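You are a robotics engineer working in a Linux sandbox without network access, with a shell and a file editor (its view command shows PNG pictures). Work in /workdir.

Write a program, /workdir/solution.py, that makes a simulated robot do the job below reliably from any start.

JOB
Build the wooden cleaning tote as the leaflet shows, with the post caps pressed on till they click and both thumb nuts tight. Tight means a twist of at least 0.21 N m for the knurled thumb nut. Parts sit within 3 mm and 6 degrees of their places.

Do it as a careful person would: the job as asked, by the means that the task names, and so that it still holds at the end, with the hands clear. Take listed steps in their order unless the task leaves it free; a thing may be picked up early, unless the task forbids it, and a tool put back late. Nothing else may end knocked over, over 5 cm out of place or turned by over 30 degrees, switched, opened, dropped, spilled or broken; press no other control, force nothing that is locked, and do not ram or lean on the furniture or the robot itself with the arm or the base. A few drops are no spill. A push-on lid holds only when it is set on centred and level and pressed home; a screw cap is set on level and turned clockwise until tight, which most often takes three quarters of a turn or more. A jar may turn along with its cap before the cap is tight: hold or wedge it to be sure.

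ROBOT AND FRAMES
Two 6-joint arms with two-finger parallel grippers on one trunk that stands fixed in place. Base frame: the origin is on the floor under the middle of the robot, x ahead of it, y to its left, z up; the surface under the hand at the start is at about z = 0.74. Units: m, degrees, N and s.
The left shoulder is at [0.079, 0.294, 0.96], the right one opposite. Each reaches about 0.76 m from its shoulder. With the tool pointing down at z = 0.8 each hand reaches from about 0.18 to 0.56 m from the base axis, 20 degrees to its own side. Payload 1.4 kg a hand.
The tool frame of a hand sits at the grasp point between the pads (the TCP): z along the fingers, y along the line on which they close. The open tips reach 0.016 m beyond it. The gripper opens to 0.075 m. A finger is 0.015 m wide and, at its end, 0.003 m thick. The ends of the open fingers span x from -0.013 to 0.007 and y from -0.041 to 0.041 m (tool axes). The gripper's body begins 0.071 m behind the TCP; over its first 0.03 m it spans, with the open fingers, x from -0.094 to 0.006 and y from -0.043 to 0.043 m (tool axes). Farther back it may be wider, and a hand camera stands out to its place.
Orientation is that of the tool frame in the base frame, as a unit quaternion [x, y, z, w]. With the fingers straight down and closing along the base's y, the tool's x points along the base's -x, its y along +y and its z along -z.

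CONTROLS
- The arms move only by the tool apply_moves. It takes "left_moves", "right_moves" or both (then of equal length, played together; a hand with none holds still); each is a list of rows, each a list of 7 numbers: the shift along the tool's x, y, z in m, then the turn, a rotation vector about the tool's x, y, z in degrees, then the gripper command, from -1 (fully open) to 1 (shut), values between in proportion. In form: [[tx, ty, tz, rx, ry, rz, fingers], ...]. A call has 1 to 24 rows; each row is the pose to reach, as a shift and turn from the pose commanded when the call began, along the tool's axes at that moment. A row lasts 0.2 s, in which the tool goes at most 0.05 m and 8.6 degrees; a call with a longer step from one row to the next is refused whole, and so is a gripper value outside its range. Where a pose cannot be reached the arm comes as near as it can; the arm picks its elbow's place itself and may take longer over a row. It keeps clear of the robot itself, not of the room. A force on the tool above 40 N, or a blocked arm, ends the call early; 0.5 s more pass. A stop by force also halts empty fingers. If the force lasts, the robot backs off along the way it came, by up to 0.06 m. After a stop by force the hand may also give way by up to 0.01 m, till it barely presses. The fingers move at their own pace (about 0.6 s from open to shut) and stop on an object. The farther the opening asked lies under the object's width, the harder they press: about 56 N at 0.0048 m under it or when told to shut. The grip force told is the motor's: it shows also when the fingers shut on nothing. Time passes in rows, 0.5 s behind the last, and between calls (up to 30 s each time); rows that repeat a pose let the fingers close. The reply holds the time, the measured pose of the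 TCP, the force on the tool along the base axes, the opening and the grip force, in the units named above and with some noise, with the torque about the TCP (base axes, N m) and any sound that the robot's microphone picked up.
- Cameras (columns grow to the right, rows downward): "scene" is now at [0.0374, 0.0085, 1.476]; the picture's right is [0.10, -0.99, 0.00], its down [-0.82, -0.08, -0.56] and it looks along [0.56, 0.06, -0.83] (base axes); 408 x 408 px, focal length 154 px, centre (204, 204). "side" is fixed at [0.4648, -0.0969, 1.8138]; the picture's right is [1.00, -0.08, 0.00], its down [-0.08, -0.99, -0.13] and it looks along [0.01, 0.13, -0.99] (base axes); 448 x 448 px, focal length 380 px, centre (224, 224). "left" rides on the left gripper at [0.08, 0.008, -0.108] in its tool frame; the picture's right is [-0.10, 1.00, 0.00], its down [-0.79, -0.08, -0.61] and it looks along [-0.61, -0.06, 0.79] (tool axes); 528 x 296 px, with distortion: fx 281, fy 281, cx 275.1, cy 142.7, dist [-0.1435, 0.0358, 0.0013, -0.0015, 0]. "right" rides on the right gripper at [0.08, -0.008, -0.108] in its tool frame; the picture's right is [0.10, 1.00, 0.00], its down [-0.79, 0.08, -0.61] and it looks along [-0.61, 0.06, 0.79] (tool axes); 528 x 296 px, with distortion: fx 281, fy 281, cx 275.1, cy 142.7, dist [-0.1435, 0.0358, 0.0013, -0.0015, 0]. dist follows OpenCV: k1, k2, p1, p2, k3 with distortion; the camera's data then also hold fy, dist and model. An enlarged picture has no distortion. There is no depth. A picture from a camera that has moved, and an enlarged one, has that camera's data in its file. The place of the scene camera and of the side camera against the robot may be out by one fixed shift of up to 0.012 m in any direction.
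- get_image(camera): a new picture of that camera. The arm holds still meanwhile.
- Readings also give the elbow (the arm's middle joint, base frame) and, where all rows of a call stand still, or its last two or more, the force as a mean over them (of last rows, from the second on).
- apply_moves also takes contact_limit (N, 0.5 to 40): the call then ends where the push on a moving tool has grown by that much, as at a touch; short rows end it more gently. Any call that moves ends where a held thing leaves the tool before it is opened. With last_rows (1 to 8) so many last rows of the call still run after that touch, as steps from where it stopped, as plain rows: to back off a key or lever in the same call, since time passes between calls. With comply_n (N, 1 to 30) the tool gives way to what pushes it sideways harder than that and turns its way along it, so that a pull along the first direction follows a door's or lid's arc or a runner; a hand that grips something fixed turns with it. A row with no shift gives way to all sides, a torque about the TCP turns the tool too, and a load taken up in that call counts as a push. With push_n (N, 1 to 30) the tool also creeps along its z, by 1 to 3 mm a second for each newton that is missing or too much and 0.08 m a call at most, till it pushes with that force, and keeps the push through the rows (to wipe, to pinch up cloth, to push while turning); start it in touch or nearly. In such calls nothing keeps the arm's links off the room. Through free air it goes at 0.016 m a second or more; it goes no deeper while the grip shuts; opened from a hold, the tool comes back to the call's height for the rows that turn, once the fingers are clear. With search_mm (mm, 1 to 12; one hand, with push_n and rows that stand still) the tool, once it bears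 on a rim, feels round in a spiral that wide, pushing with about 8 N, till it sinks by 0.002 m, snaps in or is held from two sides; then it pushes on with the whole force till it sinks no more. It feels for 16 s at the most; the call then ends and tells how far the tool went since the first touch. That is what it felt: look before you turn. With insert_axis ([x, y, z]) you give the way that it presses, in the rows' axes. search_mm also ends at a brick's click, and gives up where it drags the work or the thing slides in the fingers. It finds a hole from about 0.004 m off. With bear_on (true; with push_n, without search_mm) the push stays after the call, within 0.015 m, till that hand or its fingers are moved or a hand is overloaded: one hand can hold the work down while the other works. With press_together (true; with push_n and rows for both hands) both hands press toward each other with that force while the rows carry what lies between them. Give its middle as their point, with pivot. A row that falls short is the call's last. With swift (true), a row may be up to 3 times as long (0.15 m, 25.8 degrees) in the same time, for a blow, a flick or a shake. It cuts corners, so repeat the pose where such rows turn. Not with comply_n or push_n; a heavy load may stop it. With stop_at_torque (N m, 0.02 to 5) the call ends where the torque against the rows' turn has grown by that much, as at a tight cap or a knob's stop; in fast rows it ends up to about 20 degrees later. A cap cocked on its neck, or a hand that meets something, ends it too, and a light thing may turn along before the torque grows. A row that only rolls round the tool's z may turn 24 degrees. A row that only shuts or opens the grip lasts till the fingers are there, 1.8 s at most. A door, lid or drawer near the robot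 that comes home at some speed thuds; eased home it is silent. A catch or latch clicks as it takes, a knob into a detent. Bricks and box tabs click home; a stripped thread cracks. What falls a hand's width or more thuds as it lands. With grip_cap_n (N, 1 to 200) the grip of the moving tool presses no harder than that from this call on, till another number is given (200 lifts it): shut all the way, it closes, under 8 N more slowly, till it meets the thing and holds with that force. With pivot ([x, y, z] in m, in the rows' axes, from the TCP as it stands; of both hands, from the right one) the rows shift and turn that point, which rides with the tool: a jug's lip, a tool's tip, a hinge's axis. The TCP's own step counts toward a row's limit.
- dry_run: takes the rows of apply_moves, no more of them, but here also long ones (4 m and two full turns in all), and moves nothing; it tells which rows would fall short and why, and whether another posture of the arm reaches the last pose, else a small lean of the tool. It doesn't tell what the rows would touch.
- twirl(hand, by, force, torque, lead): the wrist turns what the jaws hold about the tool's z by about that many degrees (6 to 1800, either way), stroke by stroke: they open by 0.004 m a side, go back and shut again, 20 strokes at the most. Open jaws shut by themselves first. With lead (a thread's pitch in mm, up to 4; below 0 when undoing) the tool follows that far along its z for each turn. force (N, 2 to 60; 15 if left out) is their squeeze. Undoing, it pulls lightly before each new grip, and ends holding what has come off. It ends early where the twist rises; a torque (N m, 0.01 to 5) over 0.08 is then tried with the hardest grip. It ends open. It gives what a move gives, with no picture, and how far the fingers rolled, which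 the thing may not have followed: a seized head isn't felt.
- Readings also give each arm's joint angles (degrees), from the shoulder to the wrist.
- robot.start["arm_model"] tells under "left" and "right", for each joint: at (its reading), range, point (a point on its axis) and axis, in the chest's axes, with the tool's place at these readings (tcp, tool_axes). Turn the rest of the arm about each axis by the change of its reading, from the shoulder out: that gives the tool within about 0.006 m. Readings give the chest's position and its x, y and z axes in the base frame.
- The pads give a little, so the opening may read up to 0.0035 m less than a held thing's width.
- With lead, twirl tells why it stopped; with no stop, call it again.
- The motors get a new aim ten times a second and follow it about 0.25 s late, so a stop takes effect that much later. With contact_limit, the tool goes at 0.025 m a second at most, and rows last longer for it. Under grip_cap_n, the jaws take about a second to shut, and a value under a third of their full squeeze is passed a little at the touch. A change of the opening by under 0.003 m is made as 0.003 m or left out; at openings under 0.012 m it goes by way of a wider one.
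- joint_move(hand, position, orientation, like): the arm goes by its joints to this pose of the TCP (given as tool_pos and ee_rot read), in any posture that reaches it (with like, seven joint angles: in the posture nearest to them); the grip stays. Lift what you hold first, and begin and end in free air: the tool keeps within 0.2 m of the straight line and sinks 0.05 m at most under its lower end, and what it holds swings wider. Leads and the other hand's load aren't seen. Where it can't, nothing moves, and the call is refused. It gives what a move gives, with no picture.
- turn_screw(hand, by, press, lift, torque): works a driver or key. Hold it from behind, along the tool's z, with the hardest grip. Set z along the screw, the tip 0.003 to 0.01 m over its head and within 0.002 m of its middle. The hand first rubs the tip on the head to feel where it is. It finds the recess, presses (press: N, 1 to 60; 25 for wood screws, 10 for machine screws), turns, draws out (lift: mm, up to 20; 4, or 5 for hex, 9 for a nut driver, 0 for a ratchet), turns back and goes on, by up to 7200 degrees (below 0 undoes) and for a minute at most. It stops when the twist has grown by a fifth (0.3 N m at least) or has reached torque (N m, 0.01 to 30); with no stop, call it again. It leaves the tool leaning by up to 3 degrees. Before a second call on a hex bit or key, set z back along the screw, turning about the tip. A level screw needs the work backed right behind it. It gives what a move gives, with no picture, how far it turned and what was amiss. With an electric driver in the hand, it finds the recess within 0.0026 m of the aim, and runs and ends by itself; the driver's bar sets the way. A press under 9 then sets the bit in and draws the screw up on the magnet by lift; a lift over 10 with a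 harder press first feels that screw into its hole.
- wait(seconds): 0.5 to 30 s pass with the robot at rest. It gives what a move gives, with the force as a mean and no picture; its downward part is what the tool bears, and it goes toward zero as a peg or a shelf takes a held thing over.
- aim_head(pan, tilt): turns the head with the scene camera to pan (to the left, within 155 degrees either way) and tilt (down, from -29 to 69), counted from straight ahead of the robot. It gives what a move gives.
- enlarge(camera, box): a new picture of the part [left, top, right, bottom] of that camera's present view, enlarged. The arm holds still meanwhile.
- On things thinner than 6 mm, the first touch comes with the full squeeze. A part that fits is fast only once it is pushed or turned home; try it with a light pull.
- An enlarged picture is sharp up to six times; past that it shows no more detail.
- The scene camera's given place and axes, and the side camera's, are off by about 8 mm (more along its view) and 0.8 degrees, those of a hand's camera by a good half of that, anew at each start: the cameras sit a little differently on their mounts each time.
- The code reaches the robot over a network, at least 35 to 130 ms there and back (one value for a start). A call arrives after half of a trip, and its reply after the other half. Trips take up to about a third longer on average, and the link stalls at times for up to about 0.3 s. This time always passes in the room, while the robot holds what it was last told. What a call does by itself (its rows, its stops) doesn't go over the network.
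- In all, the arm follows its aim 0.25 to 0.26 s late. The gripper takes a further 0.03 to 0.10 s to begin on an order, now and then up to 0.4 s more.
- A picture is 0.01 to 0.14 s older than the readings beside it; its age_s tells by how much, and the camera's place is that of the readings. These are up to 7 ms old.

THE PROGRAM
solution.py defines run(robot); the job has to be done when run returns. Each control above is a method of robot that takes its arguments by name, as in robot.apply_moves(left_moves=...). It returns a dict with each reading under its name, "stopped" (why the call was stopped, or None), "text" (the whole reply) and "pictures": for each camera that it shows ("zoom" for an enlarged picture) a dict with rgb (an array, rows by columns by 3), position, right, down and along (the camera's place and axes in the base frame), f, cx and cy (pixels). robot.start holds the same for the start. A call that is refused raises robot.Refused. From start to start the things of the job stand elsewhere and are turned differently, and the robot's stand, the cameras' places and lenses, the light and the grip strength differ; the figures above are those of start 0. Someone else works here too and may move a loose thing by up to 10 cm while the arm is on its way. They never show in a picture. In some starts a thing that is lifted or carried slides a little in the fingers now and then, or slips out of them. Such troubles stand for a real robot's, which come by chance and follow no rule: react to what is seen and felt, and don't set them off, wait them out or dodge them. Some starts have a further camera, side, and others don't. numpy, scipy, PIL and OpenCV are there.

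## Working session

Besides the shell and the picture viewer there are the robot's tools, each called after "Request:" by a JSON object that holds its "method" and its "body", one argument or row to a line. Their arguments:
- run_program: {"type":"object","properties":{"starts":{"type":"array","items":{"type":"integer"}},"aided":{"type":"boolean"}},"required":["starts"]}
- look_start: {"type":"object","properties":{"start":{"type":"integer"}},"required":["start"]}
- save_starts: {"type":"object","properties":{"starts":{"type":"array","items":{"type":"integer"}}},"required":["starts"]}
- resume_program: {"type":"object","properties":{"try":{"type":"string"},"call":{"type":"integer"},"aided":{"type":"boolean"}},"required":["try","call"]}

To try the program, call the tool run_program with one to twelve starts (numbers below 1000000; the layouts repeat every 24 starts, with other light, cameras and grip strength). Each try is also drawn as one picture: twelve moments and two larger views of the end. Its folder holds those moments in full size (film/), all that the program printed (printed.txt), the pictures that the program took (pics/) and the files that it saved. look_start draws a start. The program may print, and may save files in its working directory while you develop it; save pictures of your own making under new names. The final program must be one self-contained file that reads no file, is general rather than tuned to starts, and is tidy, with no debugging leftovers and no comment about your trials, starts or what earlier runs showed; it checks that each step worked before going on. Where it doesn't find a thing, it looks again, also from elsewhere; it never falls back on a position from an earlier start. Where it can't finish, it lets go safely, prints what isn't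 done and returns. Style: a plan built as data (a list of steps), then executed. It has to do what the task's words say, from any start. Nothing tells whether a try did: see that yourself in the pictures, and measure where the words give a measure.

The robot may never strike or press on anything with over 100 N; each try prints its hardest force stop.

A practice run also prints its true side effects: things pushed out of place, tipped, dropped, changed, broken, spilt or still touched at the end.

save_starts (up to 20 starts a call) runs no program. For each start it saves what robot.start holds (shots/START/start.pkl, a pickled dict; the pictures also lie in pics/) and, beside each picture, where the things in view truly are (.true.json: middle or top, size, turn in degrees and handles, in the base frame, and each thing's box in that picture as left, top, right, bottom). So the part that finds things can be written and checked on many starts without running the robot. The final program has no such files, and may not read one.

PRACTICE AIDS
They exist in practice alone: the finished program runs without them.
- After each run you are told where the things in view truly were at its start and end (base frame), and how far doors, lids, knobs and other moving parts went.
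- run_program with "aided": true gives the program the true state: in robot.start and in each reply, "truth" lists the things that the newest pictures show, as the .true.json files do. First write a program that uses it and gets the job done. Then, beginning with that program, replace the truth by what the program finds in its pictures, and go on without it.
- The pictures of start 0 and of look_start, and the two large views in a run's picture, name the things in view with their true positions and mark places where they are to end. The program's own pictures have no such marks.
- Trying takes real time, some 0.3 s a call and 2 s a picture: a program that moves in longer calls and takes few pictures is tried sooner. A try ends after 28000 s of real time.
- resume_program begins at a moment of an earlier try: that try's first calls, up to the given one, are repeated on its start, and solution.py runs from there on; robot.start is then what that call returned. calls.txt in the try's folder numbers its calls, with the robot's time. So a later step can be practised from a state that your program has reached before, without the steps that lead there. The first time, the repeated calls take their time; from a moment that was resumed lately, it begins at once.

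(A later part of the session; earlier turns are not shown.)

```bash
cd /workdir && wc -l src/* && cat build.sh && ls tmp && ls runs | tail -20
```

```text
   122 src/00_head.py
    65 src/10_kin.py
   238 src/20_shapes.py
   217 src/30_vision.py
   117 src/35_filter.py
   251 src/38_world.py
   121 src/40_space.py
   184 src/50_arm.py
   374 src/60_choose.py
   394 src/70_job.py
   292 src/75_insert.py
    68 src/80_plan.py
  2443 total
#!/bin/bash
# usage: build.sh [extra dev files...]
cd /workdir; cat src/*.py "$@" > solution.py; python3 -m py_compile solution.py && echo built $(wc -l < solution.py)
W0.pkl
W1.pkl
W10.pkl
W11.pkl
W12.pkl
W13.pkl
W14.pkl
W15.pkl
W16.pkl
W17.pkl
W2.pkl
W3.pkl
W4.pkl
W5.pkl
W6.pkl
W7.pkl
W8.pkl
W9.pkl
a.png
a.txt
b.png
b.txt
b1.pkl
b1.py
b2.py
b3.py
b4.py
b5.py
c1.py
capv.py
e1.py
e10.py
e11.py
e12.py
e13.py
e2.py
e3.py
e4.py
e5.py
e6.py
e7.py
e8.py
e9.py
ed.py
fing.pkl
fing2.pkl
g1.py
g5.py
g6.py
hooks.py
k1.py
k2.py
m.jpg
m.png
m2.jpg
m2.png
o1.txt
o2.txt
off.py
p1.py
p2.py
p3.py
p4.py
r1.py
r2.py
r3.py
r4.py
r5.py
r6.py
r7.py
reads.pkl
s1.py
s2.py
s3.py
sight.pkl
src_v1
src_v2
stitch.py
sv.py
sv2.py
sv3.py
t1.py
t2.py
t3.py
t4.py
t5.py
t6.py
t7.py
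w0.pkl
w10.pkl
w11.pkl
w2.pkl
w3.pkl
w4.pkl
w5.pkl
w6.pkl
w7.pkl
w8.pkl
w9.pkl
x1.py
x2.py
x_body.py
x_stand.py
018_start4
018_start5
018_start6
018_start7
018_start9
019_start0
020_start6
021_start0
022_start0
022_start11
022_start2
022_start4
022_start6
022_start9
023_start12
023_start13
023_start14
023_start15
023_start16
023_start17
```

```bash
cd /workdir && cat src/00_head.py src/10_kin.py src/20_shapes.py
```

```text
"""Builds the wooden cleaning tote with a two-armed robot.

The cameras feed one Kalman filter that holds the arms' joint errors, the
cameras' mounts and the pose of every part; it is corrected by fitting edge
models to the pictures.  The job is a list of steps (PLAN) that run() executes.
Units are metres and radians unless a name says otherwise.
"""
import itertools
from collections import namedtuple
from contextlib import contextmanager, suppress

import cv2
import numpy as np
from scipy.linalg import block_diag
from scipy.spatial import ConvexHull
from scipy.spatial.transform import Rotation

MM = 1e-3
DEG = np.pi / 180
TABLE_Z = 0.74
UP = np.array([0.0, 0.0, 1.0])


class Trouble(Exception):
    """An attempt did not work out; the step may be tried again."""


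class Blocked(Trouble):
    """The arm was stopped by the force on it."""


class OutOfReach(Trouble):
    """The arm went as far as it can, and no harm is done."""


# ---------------------------------------------------------------- geometry

def pose(p=(0, 0, 0), rot=None):
    T = np.eye(4)
    T[:3, 3] = p
    if rot is not None:
        T[:3, :3] = rot
    return T


def shift(x=0.0, y=0.0, z=0.0):
    """A translation; arrays give a stack of them."""
    p = np.stack(np.broadcast_arrays(x, y, z), -1)
    T = np.tile(np.eye(4), p.shape[:-1] + (1, 1))
    T[..., :3, 3] = p
    return T


def turn(axis, angle):
    """A rotation about the x, y or z axis; an array gives a stack of them."""
    i, j = {"x": (1, 2), "y": (2, 0), "z": (0, 1)}[axis]
    T = np.tile(np.eye(4), np.shape(angle) + (1, 1))
    T[..., i, i] = T[..., j, j] = np.cos(angle)
    T[..., j, i] = np.sin(angle)
    T[..., i, j] = -np.sin(angle)
    return T


def inverse(T):
    out = np.zeros_like(T)
    out[..., :3, :3] = np.swapaxes(T[..., :3, :3], -1, -2)
    out[..., :3, 3] = -(out[..., :3, :3] @ T[..., :3, 3:])[..., 0]
    out[..., 3, 3] = 1
    return out


def apply(T, points):
    return points @ np.swapaxes(T[..., :3, :3], -1, -2) + (T[:3, 3] if T.ndim == 2 else T[..., None, :3, 3])


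def from_twist(v):
    """The pose for a shift and a rotation vector."""
    return pose(v[:3], Rotation.from_rotvec(v[3:]).as_matrix())


def to_twist(T):
    return np.r_[T[:3, 3], Rotation.from_matrix(T[:3, :3]).as_rotvec()]


def between(A, B, share):
    return A @ from_twist(to_twist(inverse(A) @ B) * share)


def raised(T, height):
    return shift(z=height) @ T


def adjoint(T):
    """Carries a small twist from the axes of T into those of its parent."""
    A = np.zeros((6, 6))
    A[:3, :3] = A[3:, 3:] = T[:3, :3]
    A[:3, 3:] = np.cross(T[:3, 3], T[:3, :3].T).T
    return A


def heading(T):
    return np.arctan2(T[..., 1, 0], T[..., 0, 0])


def planar(T):
    """The place and the heading of a pose, without its height and its tilt."""
    return shift(T[0, 3], T[1, 3]) @ turn("z", heading(T))


def wrap(angle, period=2 * np.pi):
    return (angle + period / 2) % period - period / 2


def norm(v):
    return np.linalg.norm(v, axis=-1)


def spread(mm, deg):
    """The covariance of a pose from its deviations along and about x, y and z."""
    return np.diag(np.r_[np.broadcast_to(mm, 3) * MM, np.broadcast_to(deg, 3) * DEG] ** 2)


# -------------------------------------------------------------- kinematics

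SIDES = {"left": 1, "right": -1}
UPPER_ARM, FOREARM, ELBOW_OFFSET, WRIST = 0.264, 0.245, 0.06, 0.0738
TOOL = shift(0.044, 0, 0.1663)
JOINT_AXES = "zyyyxz"
JOINT_LOW = np.array([-125, -45, 32, -87, -70, -115]) * DEG
JOINT_HIGH = np.array([125, 100, 170, 87, 70, 115]) * DEG
JOINT_SPARE = np.array([8, 8, 14, 8, 8, 8]) * DEG
JOINT_EASE = np.array([20, 15, 28, 10, 30, 20]) * DEG


def chain(side, q):
    """The frames of the six joints and of the tool, for one posture or many."""
    links = (shift(0.06, 0.3 * SIDES[side], 0.96), shift(0.02), shift(z=UPPER_ARM),
             shift(-ELBOW_OFFSET, 0, FOREARM), shift(z=WRIST), np.eye(4))
    frames, T = [], np.eye(4)
    for k, (link, axis) in enumerate(zip(links, JOINT_AXES)):
        T = T @ link @ turn(axis, q[..., k])
        frames.append(T)
    return frames + [T @ TOOL]


def forward(side, q):
    return chain(side, q)[-1]


def backward(side, T):
    """The elbow-up posture for tool poses T; not a number where out of reach."""
    w = (T @ inverse(TOOL))[..., :3, 3] - (0.06, 0.3 * SIDES[side], 0.96)
    q1 = np.arctan2(w[..., 1], w[..., 0])
    local = turn("z", -q1) @ T
    pitch = np.arctan2(local[..., 0, 2], local[..., 2, 2]) % (2 * np.pi)
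    q5 = -np.arcsin(np.clip(local[..., 1, 2], -1, 1))
    q6 = np.arctan2(local[..., 1, 0], local[..., 1, 1])
    r = norm(w[..., :2]) - 0.02 - WRIST * np.sin(pitch)
    z = w[..., 2] - WRIST * np.cos(pitch)
    lower = np.hypot(FOREARM, ELBOW_OFFSET)
    cosine = (r * r + z * z - UPPER_ARM ** 2 - lower ** 2) / (2 * UPPER_ARM * lower)
    bend = np.arccos(np.where(np.abs(cosine) < 1, cosine, np.nan))
    q2 = np.arctan2(r, z) - np.arctan2(lower * np.sin(bend), UPPER_ARM + lower * np.cos(bend))
    q3 = bend + np.arctan2(ELBOW_OFFSET, FOREARM)
    return np.stack([q1, q2, q3, pitch - q2 - q3, q5, q6], -1)


def strain(q):
    """How near postures come to the ends of the joints' ranges; infinite beyond them."""
    spare = np.minimum(q - JOINT_LOW, JOINT_HIGH - q) / JOINT_EASE
    cost = 2 * np.maximum(1 - spare, 0) ** 2 + 5 * np.maximum(1 - 2 * spare, 0) ** 2
    return np.where((spare > 0.1).all(-1), cost.sum(-1), np.inf)


def joint_twists(side, q):
    """The twist of the tool, in its own axes, for a turn of each joint."""
    frames = chain(side, q)
    back = inverse(frames[-1])
    return np.stack([adjoint(back @ F)[:, 3 + "xyz".index(a)] for F, a in zip(frames, JOINT_AXES)], 1)


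def pointing(p, yaw, tilt=0.0):
    """A tool pose at p: fingers down and leaning by tilt towards yaw, the camera behind them."""
    p = np.asarray(p)
    return shift(p[..., 0], p[..., 1], p[..., 2]) @ turn("z", yaw) @ turn("y", np.pi - np.asarray(tilt))


# ------------------------------------------------------------------ shapes

class Shape:
    """Edges to look for, and the boxes and tubes that hide them.  Sizes are given in mm."""

    def __init__(self, core=(), swell=0.0):
        """Core holds points that show the colour; swell is how much thicker along y the shape may seem."""
        self.core, self.swell = np.reshape(core, (-1, 3)) * MM, swell * MM
        self.points, self.tangents = np.zeros((0, 3)), np.zeros((0, 3))
        self.boxes, self.tubes = np.zeros((0, 2, 3)), np.zeros((0, 5))

    def path(self, corners, closed=False):
        corners = np.array(corners, float)
        for a, b in zip(corners, np.roll(corners, -1, 0) if closed else corners[1:]):
            length = norm(b - a)
            n = max(1, round(length))
            self.points = np.vstack([self.points, (a + np.outer(np.arange(n) + 0.5, b - a) / n) * MM])
            self.tangents = np.vstack([self.tangents, np.tile((b - a) / length, (n, 1))])

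    def level(self, outline, *heights):
        for z in heights:
            self.path([(x, y, z) for x, y in outline], closed=True)

    def ring(self, r, *heights, at=(0, 0)):
        t = np.linspace(0, 2 * np.pi, round(6 * r) + 6, endpoint=False)
        self.level(np.c_[np.cos(t), np.sin(t)] * r * (1 + t[1] ** 2 / 8) + at, *heights)

    def solid(self, x, y, z):
        self.boxes = np.vstack([self.boxes, [np.sort([x, y, z]).T * MM]])

    def block(self, x, y, z):
        outline = [(x[0], y[0]), (x[1], y[0]), (x[1], y[1]), (x[0], y[1])]
        self.level(outline, *z)
        for corner in outline:
            self.path([(*corner, h) for h in z])
        self.solid(x, y, z)

    def tube(self, r, z, at=(0, 0)):
        self.tubes = np.vstack([self.tubes, np.array([*at, r, *z]) * MM])

    def plate(self, x, y, r, z):
        """A board with round corners."""
        t = np.linspace(0, np.pi / 2, 7)
        signs = ((1, 1), (-1, 1), (-1, -1), (1, -1))
        self.level([(i * (x - r) + r * np.cos(a + k * np.pi / 2), j * (y - r) + r * np.sin(a + k * np.pi / 2))
                    for k, (i, j) in enumerate(signs) for a in t], *z)
        self.solid((r - x, x - r), (-y, y), z)
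        self.solid((-x, x), (r - y, y - r), z)

    def post(self, z, at=(0, 0)):
        half = 11.8
        quarter = np.array([(7, 3), (half, 3), (half, half), (3, half), (3, 7)])
        outline = np.vstack([quarter @ np.linalg.matrix_power([[0, 1], [-1, 0]], k) for k in range(4)])
        self.level(outline + at, *z)
        for corner in outline[np.abs(outline).max(1) == half] + at:
            self.path([(*corner, h) for h in z])
        self.solid(np.add((-7, 7), at[0]), np.add((-7, 7), at[1]), z)
        for i, j in itertools.product((1, -1), repeat=2):
            self.solid(np.array((3, half)) * i + at[0], np.array((3, half)) * j + at[1], z)

    def include(self, other, T):
        """Adds another shape, which may be turned by right angles about z."""
        self.points = np.vstack([self.points, apply(T, other.points)])
        self.tangents = np.vstack([self.tangents, other.tangents @ T[:3, :3].T])
        self.boxes = np.vstack([self.boxes, np.sort(apply(T, other.boxes), 1)])
        self.tubes = np.vstack([self.tubes, other.tubes + np.r_[T[:2, 3], 0, T[2, 3], T[2, 3]]])

    def bounds(self):
        across = self.tubes[:, 2:3] * (1, 1, 0)
        corners = np.vstack([self.boxes.reshape(-1, 3), self.tubes[:, [0, 1, 3]] - across,
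                             self.tubes[:, [0, 1, 4]] + across])
        return corners.min(0), corners.max(0)

    def corners(self):
        return np.array(list(itertools.product(*np.transpose(self.bounds()))))

    def ball(self):
        """The middle and the radius of a ball around the shape."""
        low, high = self.bounds()
        return (low + high) / 2, norm(high - low) / 2

    def distance(self, points):
        """How far each point is from the solids; negative within them."""
        beyond = [np.maximum(low - points, points - high) for low, high in self.boxes]
        beyond += [np.c_[norm(points[:, :2] - (x, y)) - r, np.maximum(z0 - points[:, 2], points[:, 2] - z1)]
                   for x, y, r, z0, z1 in self.tubes]
        return np.min([norm(np.maximum(b, 0)) + np.minimum(b.max(1), 0) for b in beyond], 0)

    def edges(self, eye):
        """Points and tangents of the edges, with the outlines of tubes as seen from eye."""
        points, tangents = [self.points], [self.tangents]
        for x, y, r, z0, z1 in self.tubes:
            towards = np.arctan2(eye[1] - y, eye[0] - x)
            aside = np.arccos(r / max(r, np.hypot(eye[1] - y, eye[0] - x)))
            z = np.arange(z0 + MM / 2, z1, MM)
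            for a in (towards - aside, towards + aside):
                points.append(np.stack(np.broadcast_arrays(x + r * np.cos(a), y + r * np.sin(a), z), 1))
                tangents.append(np.tile(UP, (len(z), 1)))
        return np.vstack(points), np.vstack(tangents)

    def hides(self, points, eye, grown=-0.1 * MM):
        """Which of the points cannot be seen from eye."""
        ray = eye - points
        ray[np.abs(ray) < 1e-9] = 1e-9
        a = (self.boxes[:, None, 0] - grown - points) / ray
        b = (self.boxes[:, None, 1] + grown - points) / ray
        enter, leave = [np.minimum(a, b).max(2)], [np.maximum(a, b).min(2)]
        flat = (ray[:, :2] ** 2).sum(1)
        for x, y, r, z0, z1 in self.tubes:
            off = points[:, :2] - (x, y)
            mid = -(off * ray[:, :2]).sum(1) / flat
            half = np.sqrt(np.maximum(mid ** 2 - ((off ** 2).sum(1) - (r + grown) ** 2) / flat, 0))
            a, b = (z0 - grown - points[:, 2]) / ray[:, 2], (z1 + grown - points[:, 2]) / ray[:, 2]
            enter.append(np.maximum(mid - half, np.minimum(a, b)))
            leave.append(np.minimum(mid + half, np.maximum(a, b)))
        enter, leave = np.vstack(enter), np.vstack(leave)
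        return ((leave > np.maximum(enter, 0)) & (enter < 1)).any(0)


CORNERS = [(i * 110, j * 55) for i in (1, -1) for j in (1, -1)]
MIDDLES = [(0, 55), (0, -55)]


def base_shape():
    s = Shape([(x, y, 15) for x in (-80, -40, 40, 80) for y in (-60, -20, 20, 60)])
    s.plate(131.75, 76.75, 7.8, (2, 15))
    for at in CORNERS:
        s.level(np.array([(13, 13), (-13, 13), (-13, -13), (13, -13)]) + at, 15)
        s.tube(2.9, (15, 95.5), at)
    for at in MIDDLES:
        s.post((15, 89.7), at)
        s.tube(6, (89.7, 165.1), at)
        s.tube(3.8, (165.1, 190.2), at)
        s.ring(6, 89.7, 165.1, at=at)
        s.ring(3.7, 190.2, at=at)
    return s


def post_shape():
    s = Shape([(0, 0, z) for z in range(-35, 40, 7)])
    s.post((-39.8, 39.8))
    s.ring(4, -39.8, 39.8)
    return s


def panel_shape():
    s = Shape([(x, 0, 36) for x in range(-44, 45, 8)] + [(x, 0, z) for x in (-30, 0, 30) for z in (-20, 10)], 0.5)
    s.block((-47.5, 47.5), (-2, 2), (-37, 37))
    # Seen edge on, the short edges alone tell where a panel ends; so they count several times.
    for x, z, _ in itertools.product((-47.5, 47.5), (-37, 37), range(5)):
        s.path([(x, -1.5, z), (x, 1.5, z)])
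    return s


def cap_shape():
    s = Shape(list(itertools.product((-6, 0, 6), (-6, 0, 6), (0,))))
    s.tube(14, (-11, -0.6))
    s.tube(12, (-0.6, 7.3))
    s.solid((-6, 6), (-6, 6), (7.3, 10.5))
    s.ring(14, -11, -0.6)
    s.ring(12, 7.3)
    return s


def nut_shape():
    s = Shape(list(itertools.product((-8, 8), (-8, 0, 8), (0, 5))))
    s.tube(13.9, (-3.6, 7.5))
    s.tube(9, (-7.5, -3.6))
    s.ring(14, -3.6, 7.5)
    s.ring(9, -7.5)
    s.ring(4.4, -7.5, 7.5)
    return s


def bar_shape():
    s = Shape([(x, y, 0) for x in (-66, -42, -20, 0, 20, 42, 66) for y in (-6, 6)])
    s.plate(73.9, 12.9, 7.7, (-7, 6.7))
    for x in (-55, 55):
        s.ring(4.7, -7, 6.7, at=(x, 0))
    return s


RACK_SLOTS = np.arange(-3, 4) * 34
RACK_SEATS = [shift(0, y * MM, 43 * MM) for y in RACK_SLOTS]


def rack_shape():
    s = Shape()
    s.block((-40, 40), (-122, 122), (0, 6))
    for y, side in itertools.product(RACK_SLOTS, (1, -1)):
        s.block((-36, 36), (y + side * 3, y + side * 11), (6, 26))
    return s


def leaflet_shape():
    s = Shape()
    s.path([(0, -210, 1), (0, 210, 1), (0, 210, 305), (0, -210, 305)], closed=True)
    s.solid((0, 40), (-210, 210), (0, 305))
    return s


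def box_shape(x, y, z):
    s = Shape()
    s.solid(x, y, z)
    return s


def body_shape():
    """The stand, the shoulders and the head's mast, with the distance that the robot itself keeps from them."""
    s = box_shape((-90, 166), (-435, 435), (793, 865))
    s.tube(58, (860, 1020), (60, 300))
    s.tube(58, (860, 1020), (60, -300))
    s.tube(45, (860, 1500))
    return s


BODY = body_shape()
STAND = box_shape((-80, 161), (-430, 430), (798, 860))
UNSEEN = box_shape((250, 750), (-400, 400), (740, 930))


FINGER_BACK = np.array([(6.85, 0, 14.4), (7, 2.7, 15.6), (7.25, 7.67, -12.7), (7.3, 21.1, -44.9)])
FINGER_FRONT = np.array([(6.85, 0, 14.4), (-3.3, 0, 14.4), (-15.9, 0, 1.35), (-22.7, 0.5, -6.1), (-38, 1.5, -23.15)])
FINGER_ROOT = np.array([(20, 0, -68), (20, 24, -68), (-60, 0, -50), (-60, 24, -60)])


def finger_points(points, gap):
    """The same points on both fingers, in mm."""
    return [(points + (0, gap / MM / 2, 0)) * (1, side, 1) for side in (1, -1)]


def fingers_shape(gap):
    s = Shape()
    for outline in finger_points(FINGER_BACK, gap) + finger_points(FINGER_FRONT, gap):
        s.path(outline)
    return s
```

```bash
cd /workdir && cat src/30_vision.py src/35_filter.py
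```

```text
# ------------------------------------------------------------------ vision

HUES = {"wood": (0.72, 0.06), "brown": (0.56, -0.04), "yellow": (1.2, 0.35),
        "blue": (-0.85, 0.05), "white": (0.08, 0.02)}
RANDOM = np.random.default_rng(0)


def orthonormal(rot):
    u, _, v = np.linalg.svd(rot)
    return u @ v


def camera_pose(data):
    return pose(data["position"], orthonormal(np.array([data["right"], data["down"], data["along"]]).T))


def sample(image, u):
    u = u.astype(np.float32)
    return cv2.remap(image, u[..., 0], u[..., 1], cv2.INTER_LINEAR, borderMode=cv2.BORDER_REPLICATE)


class Picture:
    """One picture with its lens, the camera's frame and a mask of what the hand covers."""

    def __init__(self, data, camera):
        self.camera, self.f, self.dist = camera, data["f"], data.get("dist")
        self.centre = np.array([data["cx"], data["cy"]]) - 0.5
        self.rgb = cv2.GaussianBlur(data["rgb"].astype(np.float32), (0, 0), 0.7)
        self.size = np.array(self.rgb.shape[1::-1])
        self.covered = np.zeros(self.rgb.shape[:2], np.uint8)
        light = self.rgb.mean(2) + 25
        self.slopes = [cv2.Sobel(self.rgb, -1, dx, 1 - dx) / (8 * light[..., None]) for dx in (1, 0)]
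        self.faint = max(0.035, 4 * np.median(norm(self.slopes[0][::3, ::3])))
        self.maps = {}

    def project(self, points):
        x, y = np.moveaxis(points[..., :2] / np.maximum(points[..., 2:], 1e-3), -1, 0)
        if self.dist is not None:
            k1, k2, p1, p2, _ = self.dist
            r = np.minimum(x * x + y * y, 2.5)
            g = 1 + k1 * r + k2 * r * r
            x, y = x * g + 2 * p1 * x * y + p2 * (r + 2 * x * x), y * g + p1 * (r + 2 * y * y) + 2 * p2 * x * y
        return np.stack([x, y], -1) * self.f + self.centre

    def rays(self, u):
        xy = (u - self.centre) / self.f
        if self.dist is not None:
            xy = cv2.undistortPoints(xy[:, None], np.eye(3), np.array(self.dist))[:, 0]
        return np.c_[xy, np.ones(len(xy))]

    def shows(self, points, screens=(), grown=0.4 * MM):
        """Which points are in the picture and behind neither the hand nor one of the (shape, pose) screens."""
        u = self.project(points)
        ok = (points[:, 2] > 0.02) & (u > 2).all(1) & (u < self.size - 3).all(1)
        ok[ok] = self.covered[tuple(u[ok].round().astype(int).T[::-1])] == 0
        rays = points / norm(points)[:, None]
        for shape, where in screens:
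            middle, radius = shape.ball()
            near = ok & (norm(np.cross(rays, apply(where, middle))) < radius + grown)
            if near.any():
                back = inverse(where)
                ok[near] = ~shape.hides(apply(back, points[near]), back[:3, 3], grown)
        return ok

    def cover(self, points):
        hull = cv2.convexHull(self.project(points).round().astype(np.int32))
        cv2.fillConvexPoly(self.covered, hull, 1)
        cv2.polylines(self.covered, [hull], True, 1, round(self.f / 90))

    def hues(self):
        """Two colour values for each pixel that are zero on the grey table."""
        if "hues" not in self.maps:
            r, g, b = np.moveaxis(np.log(cv2.GaussianBlur(self.rgb, (0, 0), 1) + 6), 2, 0)
            hues = np.dstack([r - b, g - (r + b) / 2])
            if self.camera.cast is None:
                some = hues[::4, ::4][(self.rgb[::4, ::4].mean(2) > 50) & (self.covered[::4, ::4] == 0)]
                self.camera.cast = np.median(some[np.abs(some[:, 0] + 0.05) < 0.4], 0)
            self.maps["hues"] = hues - self.camera.cast
        return self.maps["hues"]

    def painted(self, colours):
        """A mask of the pixels that have about one of the colours."""
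        near = [norm((self.hues() - HUES[c]) * (1, 3)) < (0.1 if c == "white" else 0.38) for c in colours]
        light = self.rgb.mean(2) / np.median(self.rgb)
        lit = [mask & (light > (1.25 if c == "white" else 0.3)) for c, mask in zip(colours, near)]
        return cv2.erode(np.uint8(np.any(lit, 0) & (self.covered == 0)), np.ones((3, 3)))

    def edge_map(self, level):
        """Edge strength in eight directions, pooled over cells of 2 ** level pixels."""
        if 0 not in self.maps:
            gx, gy = self.slopes
            xx, yy, xy = (gx * gx).sum(2), (gy * gy).sum(2), (gx * gy).sum(2)
            angle = np.arctan2(2 * xy, xx - yy) / 2
            strength = (xx + yy) / (xx + yy + self.faint ** 2)
            self.maps[0] = np.array([np.where(self.covered, 0.2, strength * np.maximum(
                np.cos(2 * angle - k * np.pi / 4), 0) ** 2) * 255 for k in range(8)], np.uint8)
        if level not in self.maps:
            cell = 2 ** level
            self.maps[level] = np.array([cv2.GaussianBlur(cv2.dilate(m, np.ones((cell + 1,) * 2))[::cell, ::cell],
                                                          (0, 0), 0.7) for m in self.maps[0]])
        return self.maps[level]

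    def nearest_edges(self, u, normals, reach):
        """For each point the way to the best edge along its normal, and that edge's strength."""
        steps = np.arange(-np.ceil(2.5 * reach) - 1, np.ceil(2.5 * reach) + 1.1, 0.5)
        lines = u[:, None] + steps[:, None] * normals[:, None]
        along = normals[:, None, ::-1] * (1.2, -1.2)
        profile = sum(sample(self.rgb, lines + k * along) for k in (-1, 0, 1)) / 3
        slope = norm(profile[:, 2:] - profile[:, :-2])
        a, b, c = slope[:, :-2], slope[:, 1:-1], slope[:, 2:]
        peak = (b > a) & (b >= c)
        offset = steps[2:-2] + 0.25 * peak * (a - c) / np.minimum(a - 2 * b + c, -1e-9)
        contrast = peak * b / (profile[:, 2:-2].mean(2) + 25)
        strength = contrast ** 2 / (contrast ** 2 + self.faint ** 2)
        best = np.arange(len(u)), (strength * np.exp(-0.5 * (offset / reach) ** 2)).argmax(1)
        return offset[best], strength[best]


Match = namedtuple("Match", "T information score evidence")


class Fit:
    """Fits a shape to a picture, given its expected pose T in the camera and the covariance of that."""

    def __init__(self, picture, shape, T, cov, others=()):
        self.picture, self.shape, self.T, self.cov, self.others = picture, shape, T, cov, others
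        self.weight = np.linalg.inv(cov)

    def visible(self, T, most):
        eye = inverse(T)[:3, 3]
        points, tangents = self.shape.edges(eye)
        stride = max(1, int(len(points) / (4 * most)), int(2 * norm(eye) / self.picture.f / MM))
        points, tangents = points[::stride], tangents[::stride]
        ok = ~self.shape.hides(points, eye)
        ok[ok] = self.picture.shows(apply(T, points[ok]), self.others)
        keep = np.flatnonzero(ok)[::max(1, round(ok.sum() / most))]
        return points[keep], tangents[keep], ok.sum() * stride * MM * self.picture.f / norm(eye)

    def linearise(self, T, points, tangents):
        """Pixels, their normals, and how they move with a twist of the shape."""
        moves = [np.broadcast_to(e, points.shape) for e in np.eye(3)] + [np.cross(e, points) for e in np.eye(3)]
        u = self.picture.project(apply(T, points))
        change = (self.picture.project(apply(T, points + 1e-6 * np.array(moves + [tangents]))) - u) / 1e-6
        normals = change[6, :, ::-1] * (-1, 1) / (norm(change[6])[:, None] + 1e-9)
        return u, normals, np.moveaxis(change[:6], 0, -1)

    def search(self, count=600):
        """Likely twists from the expected pose, best first, found by annealed sampling."""
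        points, tangents, _ = self.visible(self.T, 160)
        if len(points) < 12:
            return [], 0
        u, normals, flow = self.linearise(self.T, points, tangents)
        bins = np.round(np.arctan2(normals[:, 1], normals[:, 0]) * 8 / np.pi).astype(int) % 8
        stiffness = np.einsum("nij,nik->jk", flow, flow) / len(u)
        top = int(np.clip(np.log2(np.sqrt(np.trace(stiffness @ self.cov)) / 2), 0, 4))
        twists, cov = np.zeros((1, 6)), self.cov * 1.5
        for level in (top, *range(top, -1, -1), 0):
            fresh = RANDOM.normal(size=(count, 6)) @ np.linalg.cholesky(cov).T
            twists = np.vstack([twists, twists[RANDOM.integers(len(twists), size=count)] + fresh])
            maps = self.picture.edge_map(level)
            cells = ((u + (twists @ flow.reshape(-1, 6).T).reshape(len(twists), -1, 2)) / 2 ** level + 0.5).astype(int)
            rows, columns = (np.clip(cells[..., k], 0, maps.shape[2 - k] - 1) for k in (1, 0))
            scores = maps[bins, rows, columns].mean(1) / 255 - 0.002 * ((twists @ self.weight) * twists).sum(1)
            apart = twists @ np.linalg.cholesky(stiffness + 1e-6 * np.eye(6)) / 2 ** level
            ranked, best = np.argsort(-scores)[:200], []
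            while len(ranked) and len(best) < 12:
                best.append(ranked[0])
                ranked = ranked[norm(apart[ranked] - apart[ranked[0]]) > 1.5]
            twists, cov = twists[best], np.linalg.inv(self.weight + stiffness / 4 ** level)
        return twists, scores[best[0]]

    def refine(self, twist, reaches=(2.5, 2, 1.5, 1.2, 1, 1)):
        """Draws the edges onto those of the picture; the seventh unknown is the shape's swell."""
        T, weight = self.T @ from_twist(twist), block_diag(self.weight, 1)
        for k, reach in enumerate(reaches):
            if k % 3 == 0:
                points, tangents, length = self.visible(T, 500)
                if len(points) < 12:
                    return None
            u, normals, flow = self.linearise(T, points, tangents)
            slope = np.einsum("ni,nij->nj", normals, flow)
            slope = np.c_[slope, slope[:, 1] * np.sign(points[:, 1]) * self.shape.swell]
            offset, strength = self.picture.nearest_edges(u, normals, reach)
            twist, step = np.r_[to_twist(inverse(self.T) @ T), 0], np.zeros(7)
            for _ in range(3):
                w = strength / (1 + ((offset - slope @ step) / (0.6 * reach)) ** 2) ** 2
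                w *= min(length / 3, 80) / len(w) / 0.4 ** 2
                H = slope.T @ (slope * w[:, None])
                step = np.linalg.solve(H + weight, slope.T @ (w * offset) - weight @ twist)
            T = T @ from_twist(step[:6])
        score = (strength * np.exp(-0.5 * ((offset - slope @ step) / 0.7) ** 2)).mean()
        return Match(T, H[:6, :6] - np.outer(H[6, :6], H[6, :6]) / (H[6, 6] + 1), score, (score - 0.3) * length)

    def best(self, twists=None):
        twists = self.search()[0] if twists is None else twists
        matches = [m for m in map(self.refine, twists[:3]) if m]
        return max(matches, key=lambda m: m.evidence - 2 * self.surprise(m), default=None)

    def surprise(self, match):
        twist = to_twist(inverse(self.T) @ match.T)
        return twist @ self.weight @ twist

    def share(self):
        """How much of the side that faces the camera is in view."""
        eye = inverse(self.T)[:3, 3]
        points = self.shape.edges(eye)[0][::5]
        return self.picture.shows(apply(self.T, points[~self.shape.hides(points, eye)]), self.others).mean()

    def colour(self, T, likely):
        """The name of the colour that the picture has within the shape; near misses go to the likely ones."""
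        core = self.shape.core[self.picture.shows(apply(T, self.shape.core), self.others)]
        if not len(core):
            return None
        hue = np.median(sample(self.picture.hues(), self.picture.project(apply(T, core))[None])[0], 0)
        return min(HUES, key=lambda name: norm((hue - HUES[name]) * (1, 3)) - 0.25 * (name in likely))


# ------------------------------------------------------------------ filter

class Belief:
    """The joint covariance of everything that is estimated."""

    def __init__(self):
        self.cov, self.members = np.zeros((0, 0)), []

    def add(self, member, cov):
        n = len(self.cov)
        self.members.append(member)
        self.cov = np.pad(self.cov, (0, len(cov)))
        self.cov[n:, n:] = cov
        return slice(n, n + len(cov))

    def reset(self, at, cov):
        self.cov[at] = self.cov[:, at] = 0
        self.cov[at, at] = cov

    def relative(self, frame, other):
        """The pose of frame in other, its covariance, and its derivative by the estimated values."""
        (T, J), (U, K) = frame.locate(), other.locate()
        slope = adjoint(inverse(T)) @ (J - K)
        return inverse(U) @ T, slope @ self.cov @ slope.T + spread(0.05, 0.03), slope

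    def update(self, frame, camera, match):
        """Takes in a fitted pose of frame in camera."""
        T, cov, slope = self.relative(frame, camera)
        weight = np.linalg.inv(cov)
        gain = self.cov @ slope.T @ weight
        goal = T @ from_twist(slope @ gain @ to_twist(inverse(T) @ match.T))
        for target in (match.T, goal, goal):
            change = gain @ to_twist(inverse(inverse(camera.world()) @ frame.world()) @ target)
            for member in self.members:
                member.correct(change[member.at])
        self.cov -= gain @ (cov - np.linalg.inv(weight + match.information)) @ gain.T
        self.cov = (self.cov + self.cov.T) / 2


class Frame:
    """An estimated pose T in a parent frame."""

    def __init__(self, belief, parent, T, cov):
        self.belief, self.parent, self.T = belief, parent, T
        self.at = belief.add(self, cov)

    def attach(self, parent, T, cov):
        self.parent, self.T = parent, T
        self.belief.reset(self.at, cov)

    def loosen(self, cov):
        self.belief.cov[self.at, self.at] += cov

    def correct(self, change):
        if change.any():
            self.T = self.T @ from_twist(change)

    def world(self):
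        return self.parent.world() @ self.T if self.parent else self.T

    def locate(self):
        T, J = self.parent.locate() if self.parent else (np.eye(4), np.zeros((6, len(self.belief.cov))))
        J[:, self.at] += adjoint(T @ self.T)
        return T @ self.T, J


class Camera(Frame):
    """A camera's frame, and its colour cast once that has been measured."""

    cast = None


class Tool:
    """The true tool frame: the joints as read, plus the play, offset and scale error of each."""

    PLAY = np.array([0.15, 0.1, 0.15, 0.15, 0.2, 0.1]) * DEG
    OFFSET = np.array([1.0, 1.7, 1.7, 2.2, 2.2, 2.2]) * DEG
    SCALE = np.array([0.5, 0.7, 0.4, 0.3, 0.3, 0.15]) * DEG
    MIDDLE = np.array([0, 20, 90, 65, 0, 0]) * DEG

    def __init__(self, belief, side, q):
        self.belief, self.side, self.q = belief, side, q
        self.errors = np.zeros(18)
        self.at = belief.add(self, np.diag(np.r_[self.PLAY, self.OFFSET, self.SCALE] ** 2))

    def true(self, q):
        play, offset, scale = self.errors.reshape(3, 6)
        return q + play + offset + scale * (q - self.MIDDLE)

    def as_read(self, q_true):
        play, offset, scale = self.errors.reshape(3, 6)
        return (q_true - play - offset + scale * self.MIDDLE) / (1 + scale)

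    def moved(self, q):
        """Takes a new reading; the play of each joint is forgotten as it turns."""
        keep = np.exp(-np.abs(q - self.q) / (10 * DEG))
        play = slice(self.at.start, self.at.start + 6)
        cov = self.belief.cov
        cov[play] *= keep[:, None]
        cov[:, play] *= keep
        cov[play, play] += np.diag(self.PLAY ** 2 * (1 - keep ** 2) + np.minimum(np.abs(q - self.q), 0.1 * DEG) ** 2)
        self.errors[:6] *= keep
        self.q = q

    def correct(self, change):
        self.errors += change

    def world(self):
        return forward(self.side, self.true(self.q))

    def locate(self):
        q = self.true(self.q)
        T, J = forward(self.side, q), np.zeros((6, len(self.belief.cov)))
        J[:, self.at] = adjoint(T) @ joint_twists(self.side, q) @ np.c_[np.eye(6), np.eye(6), np.diag(q - self.MIDDLE)]
        return T, J
```

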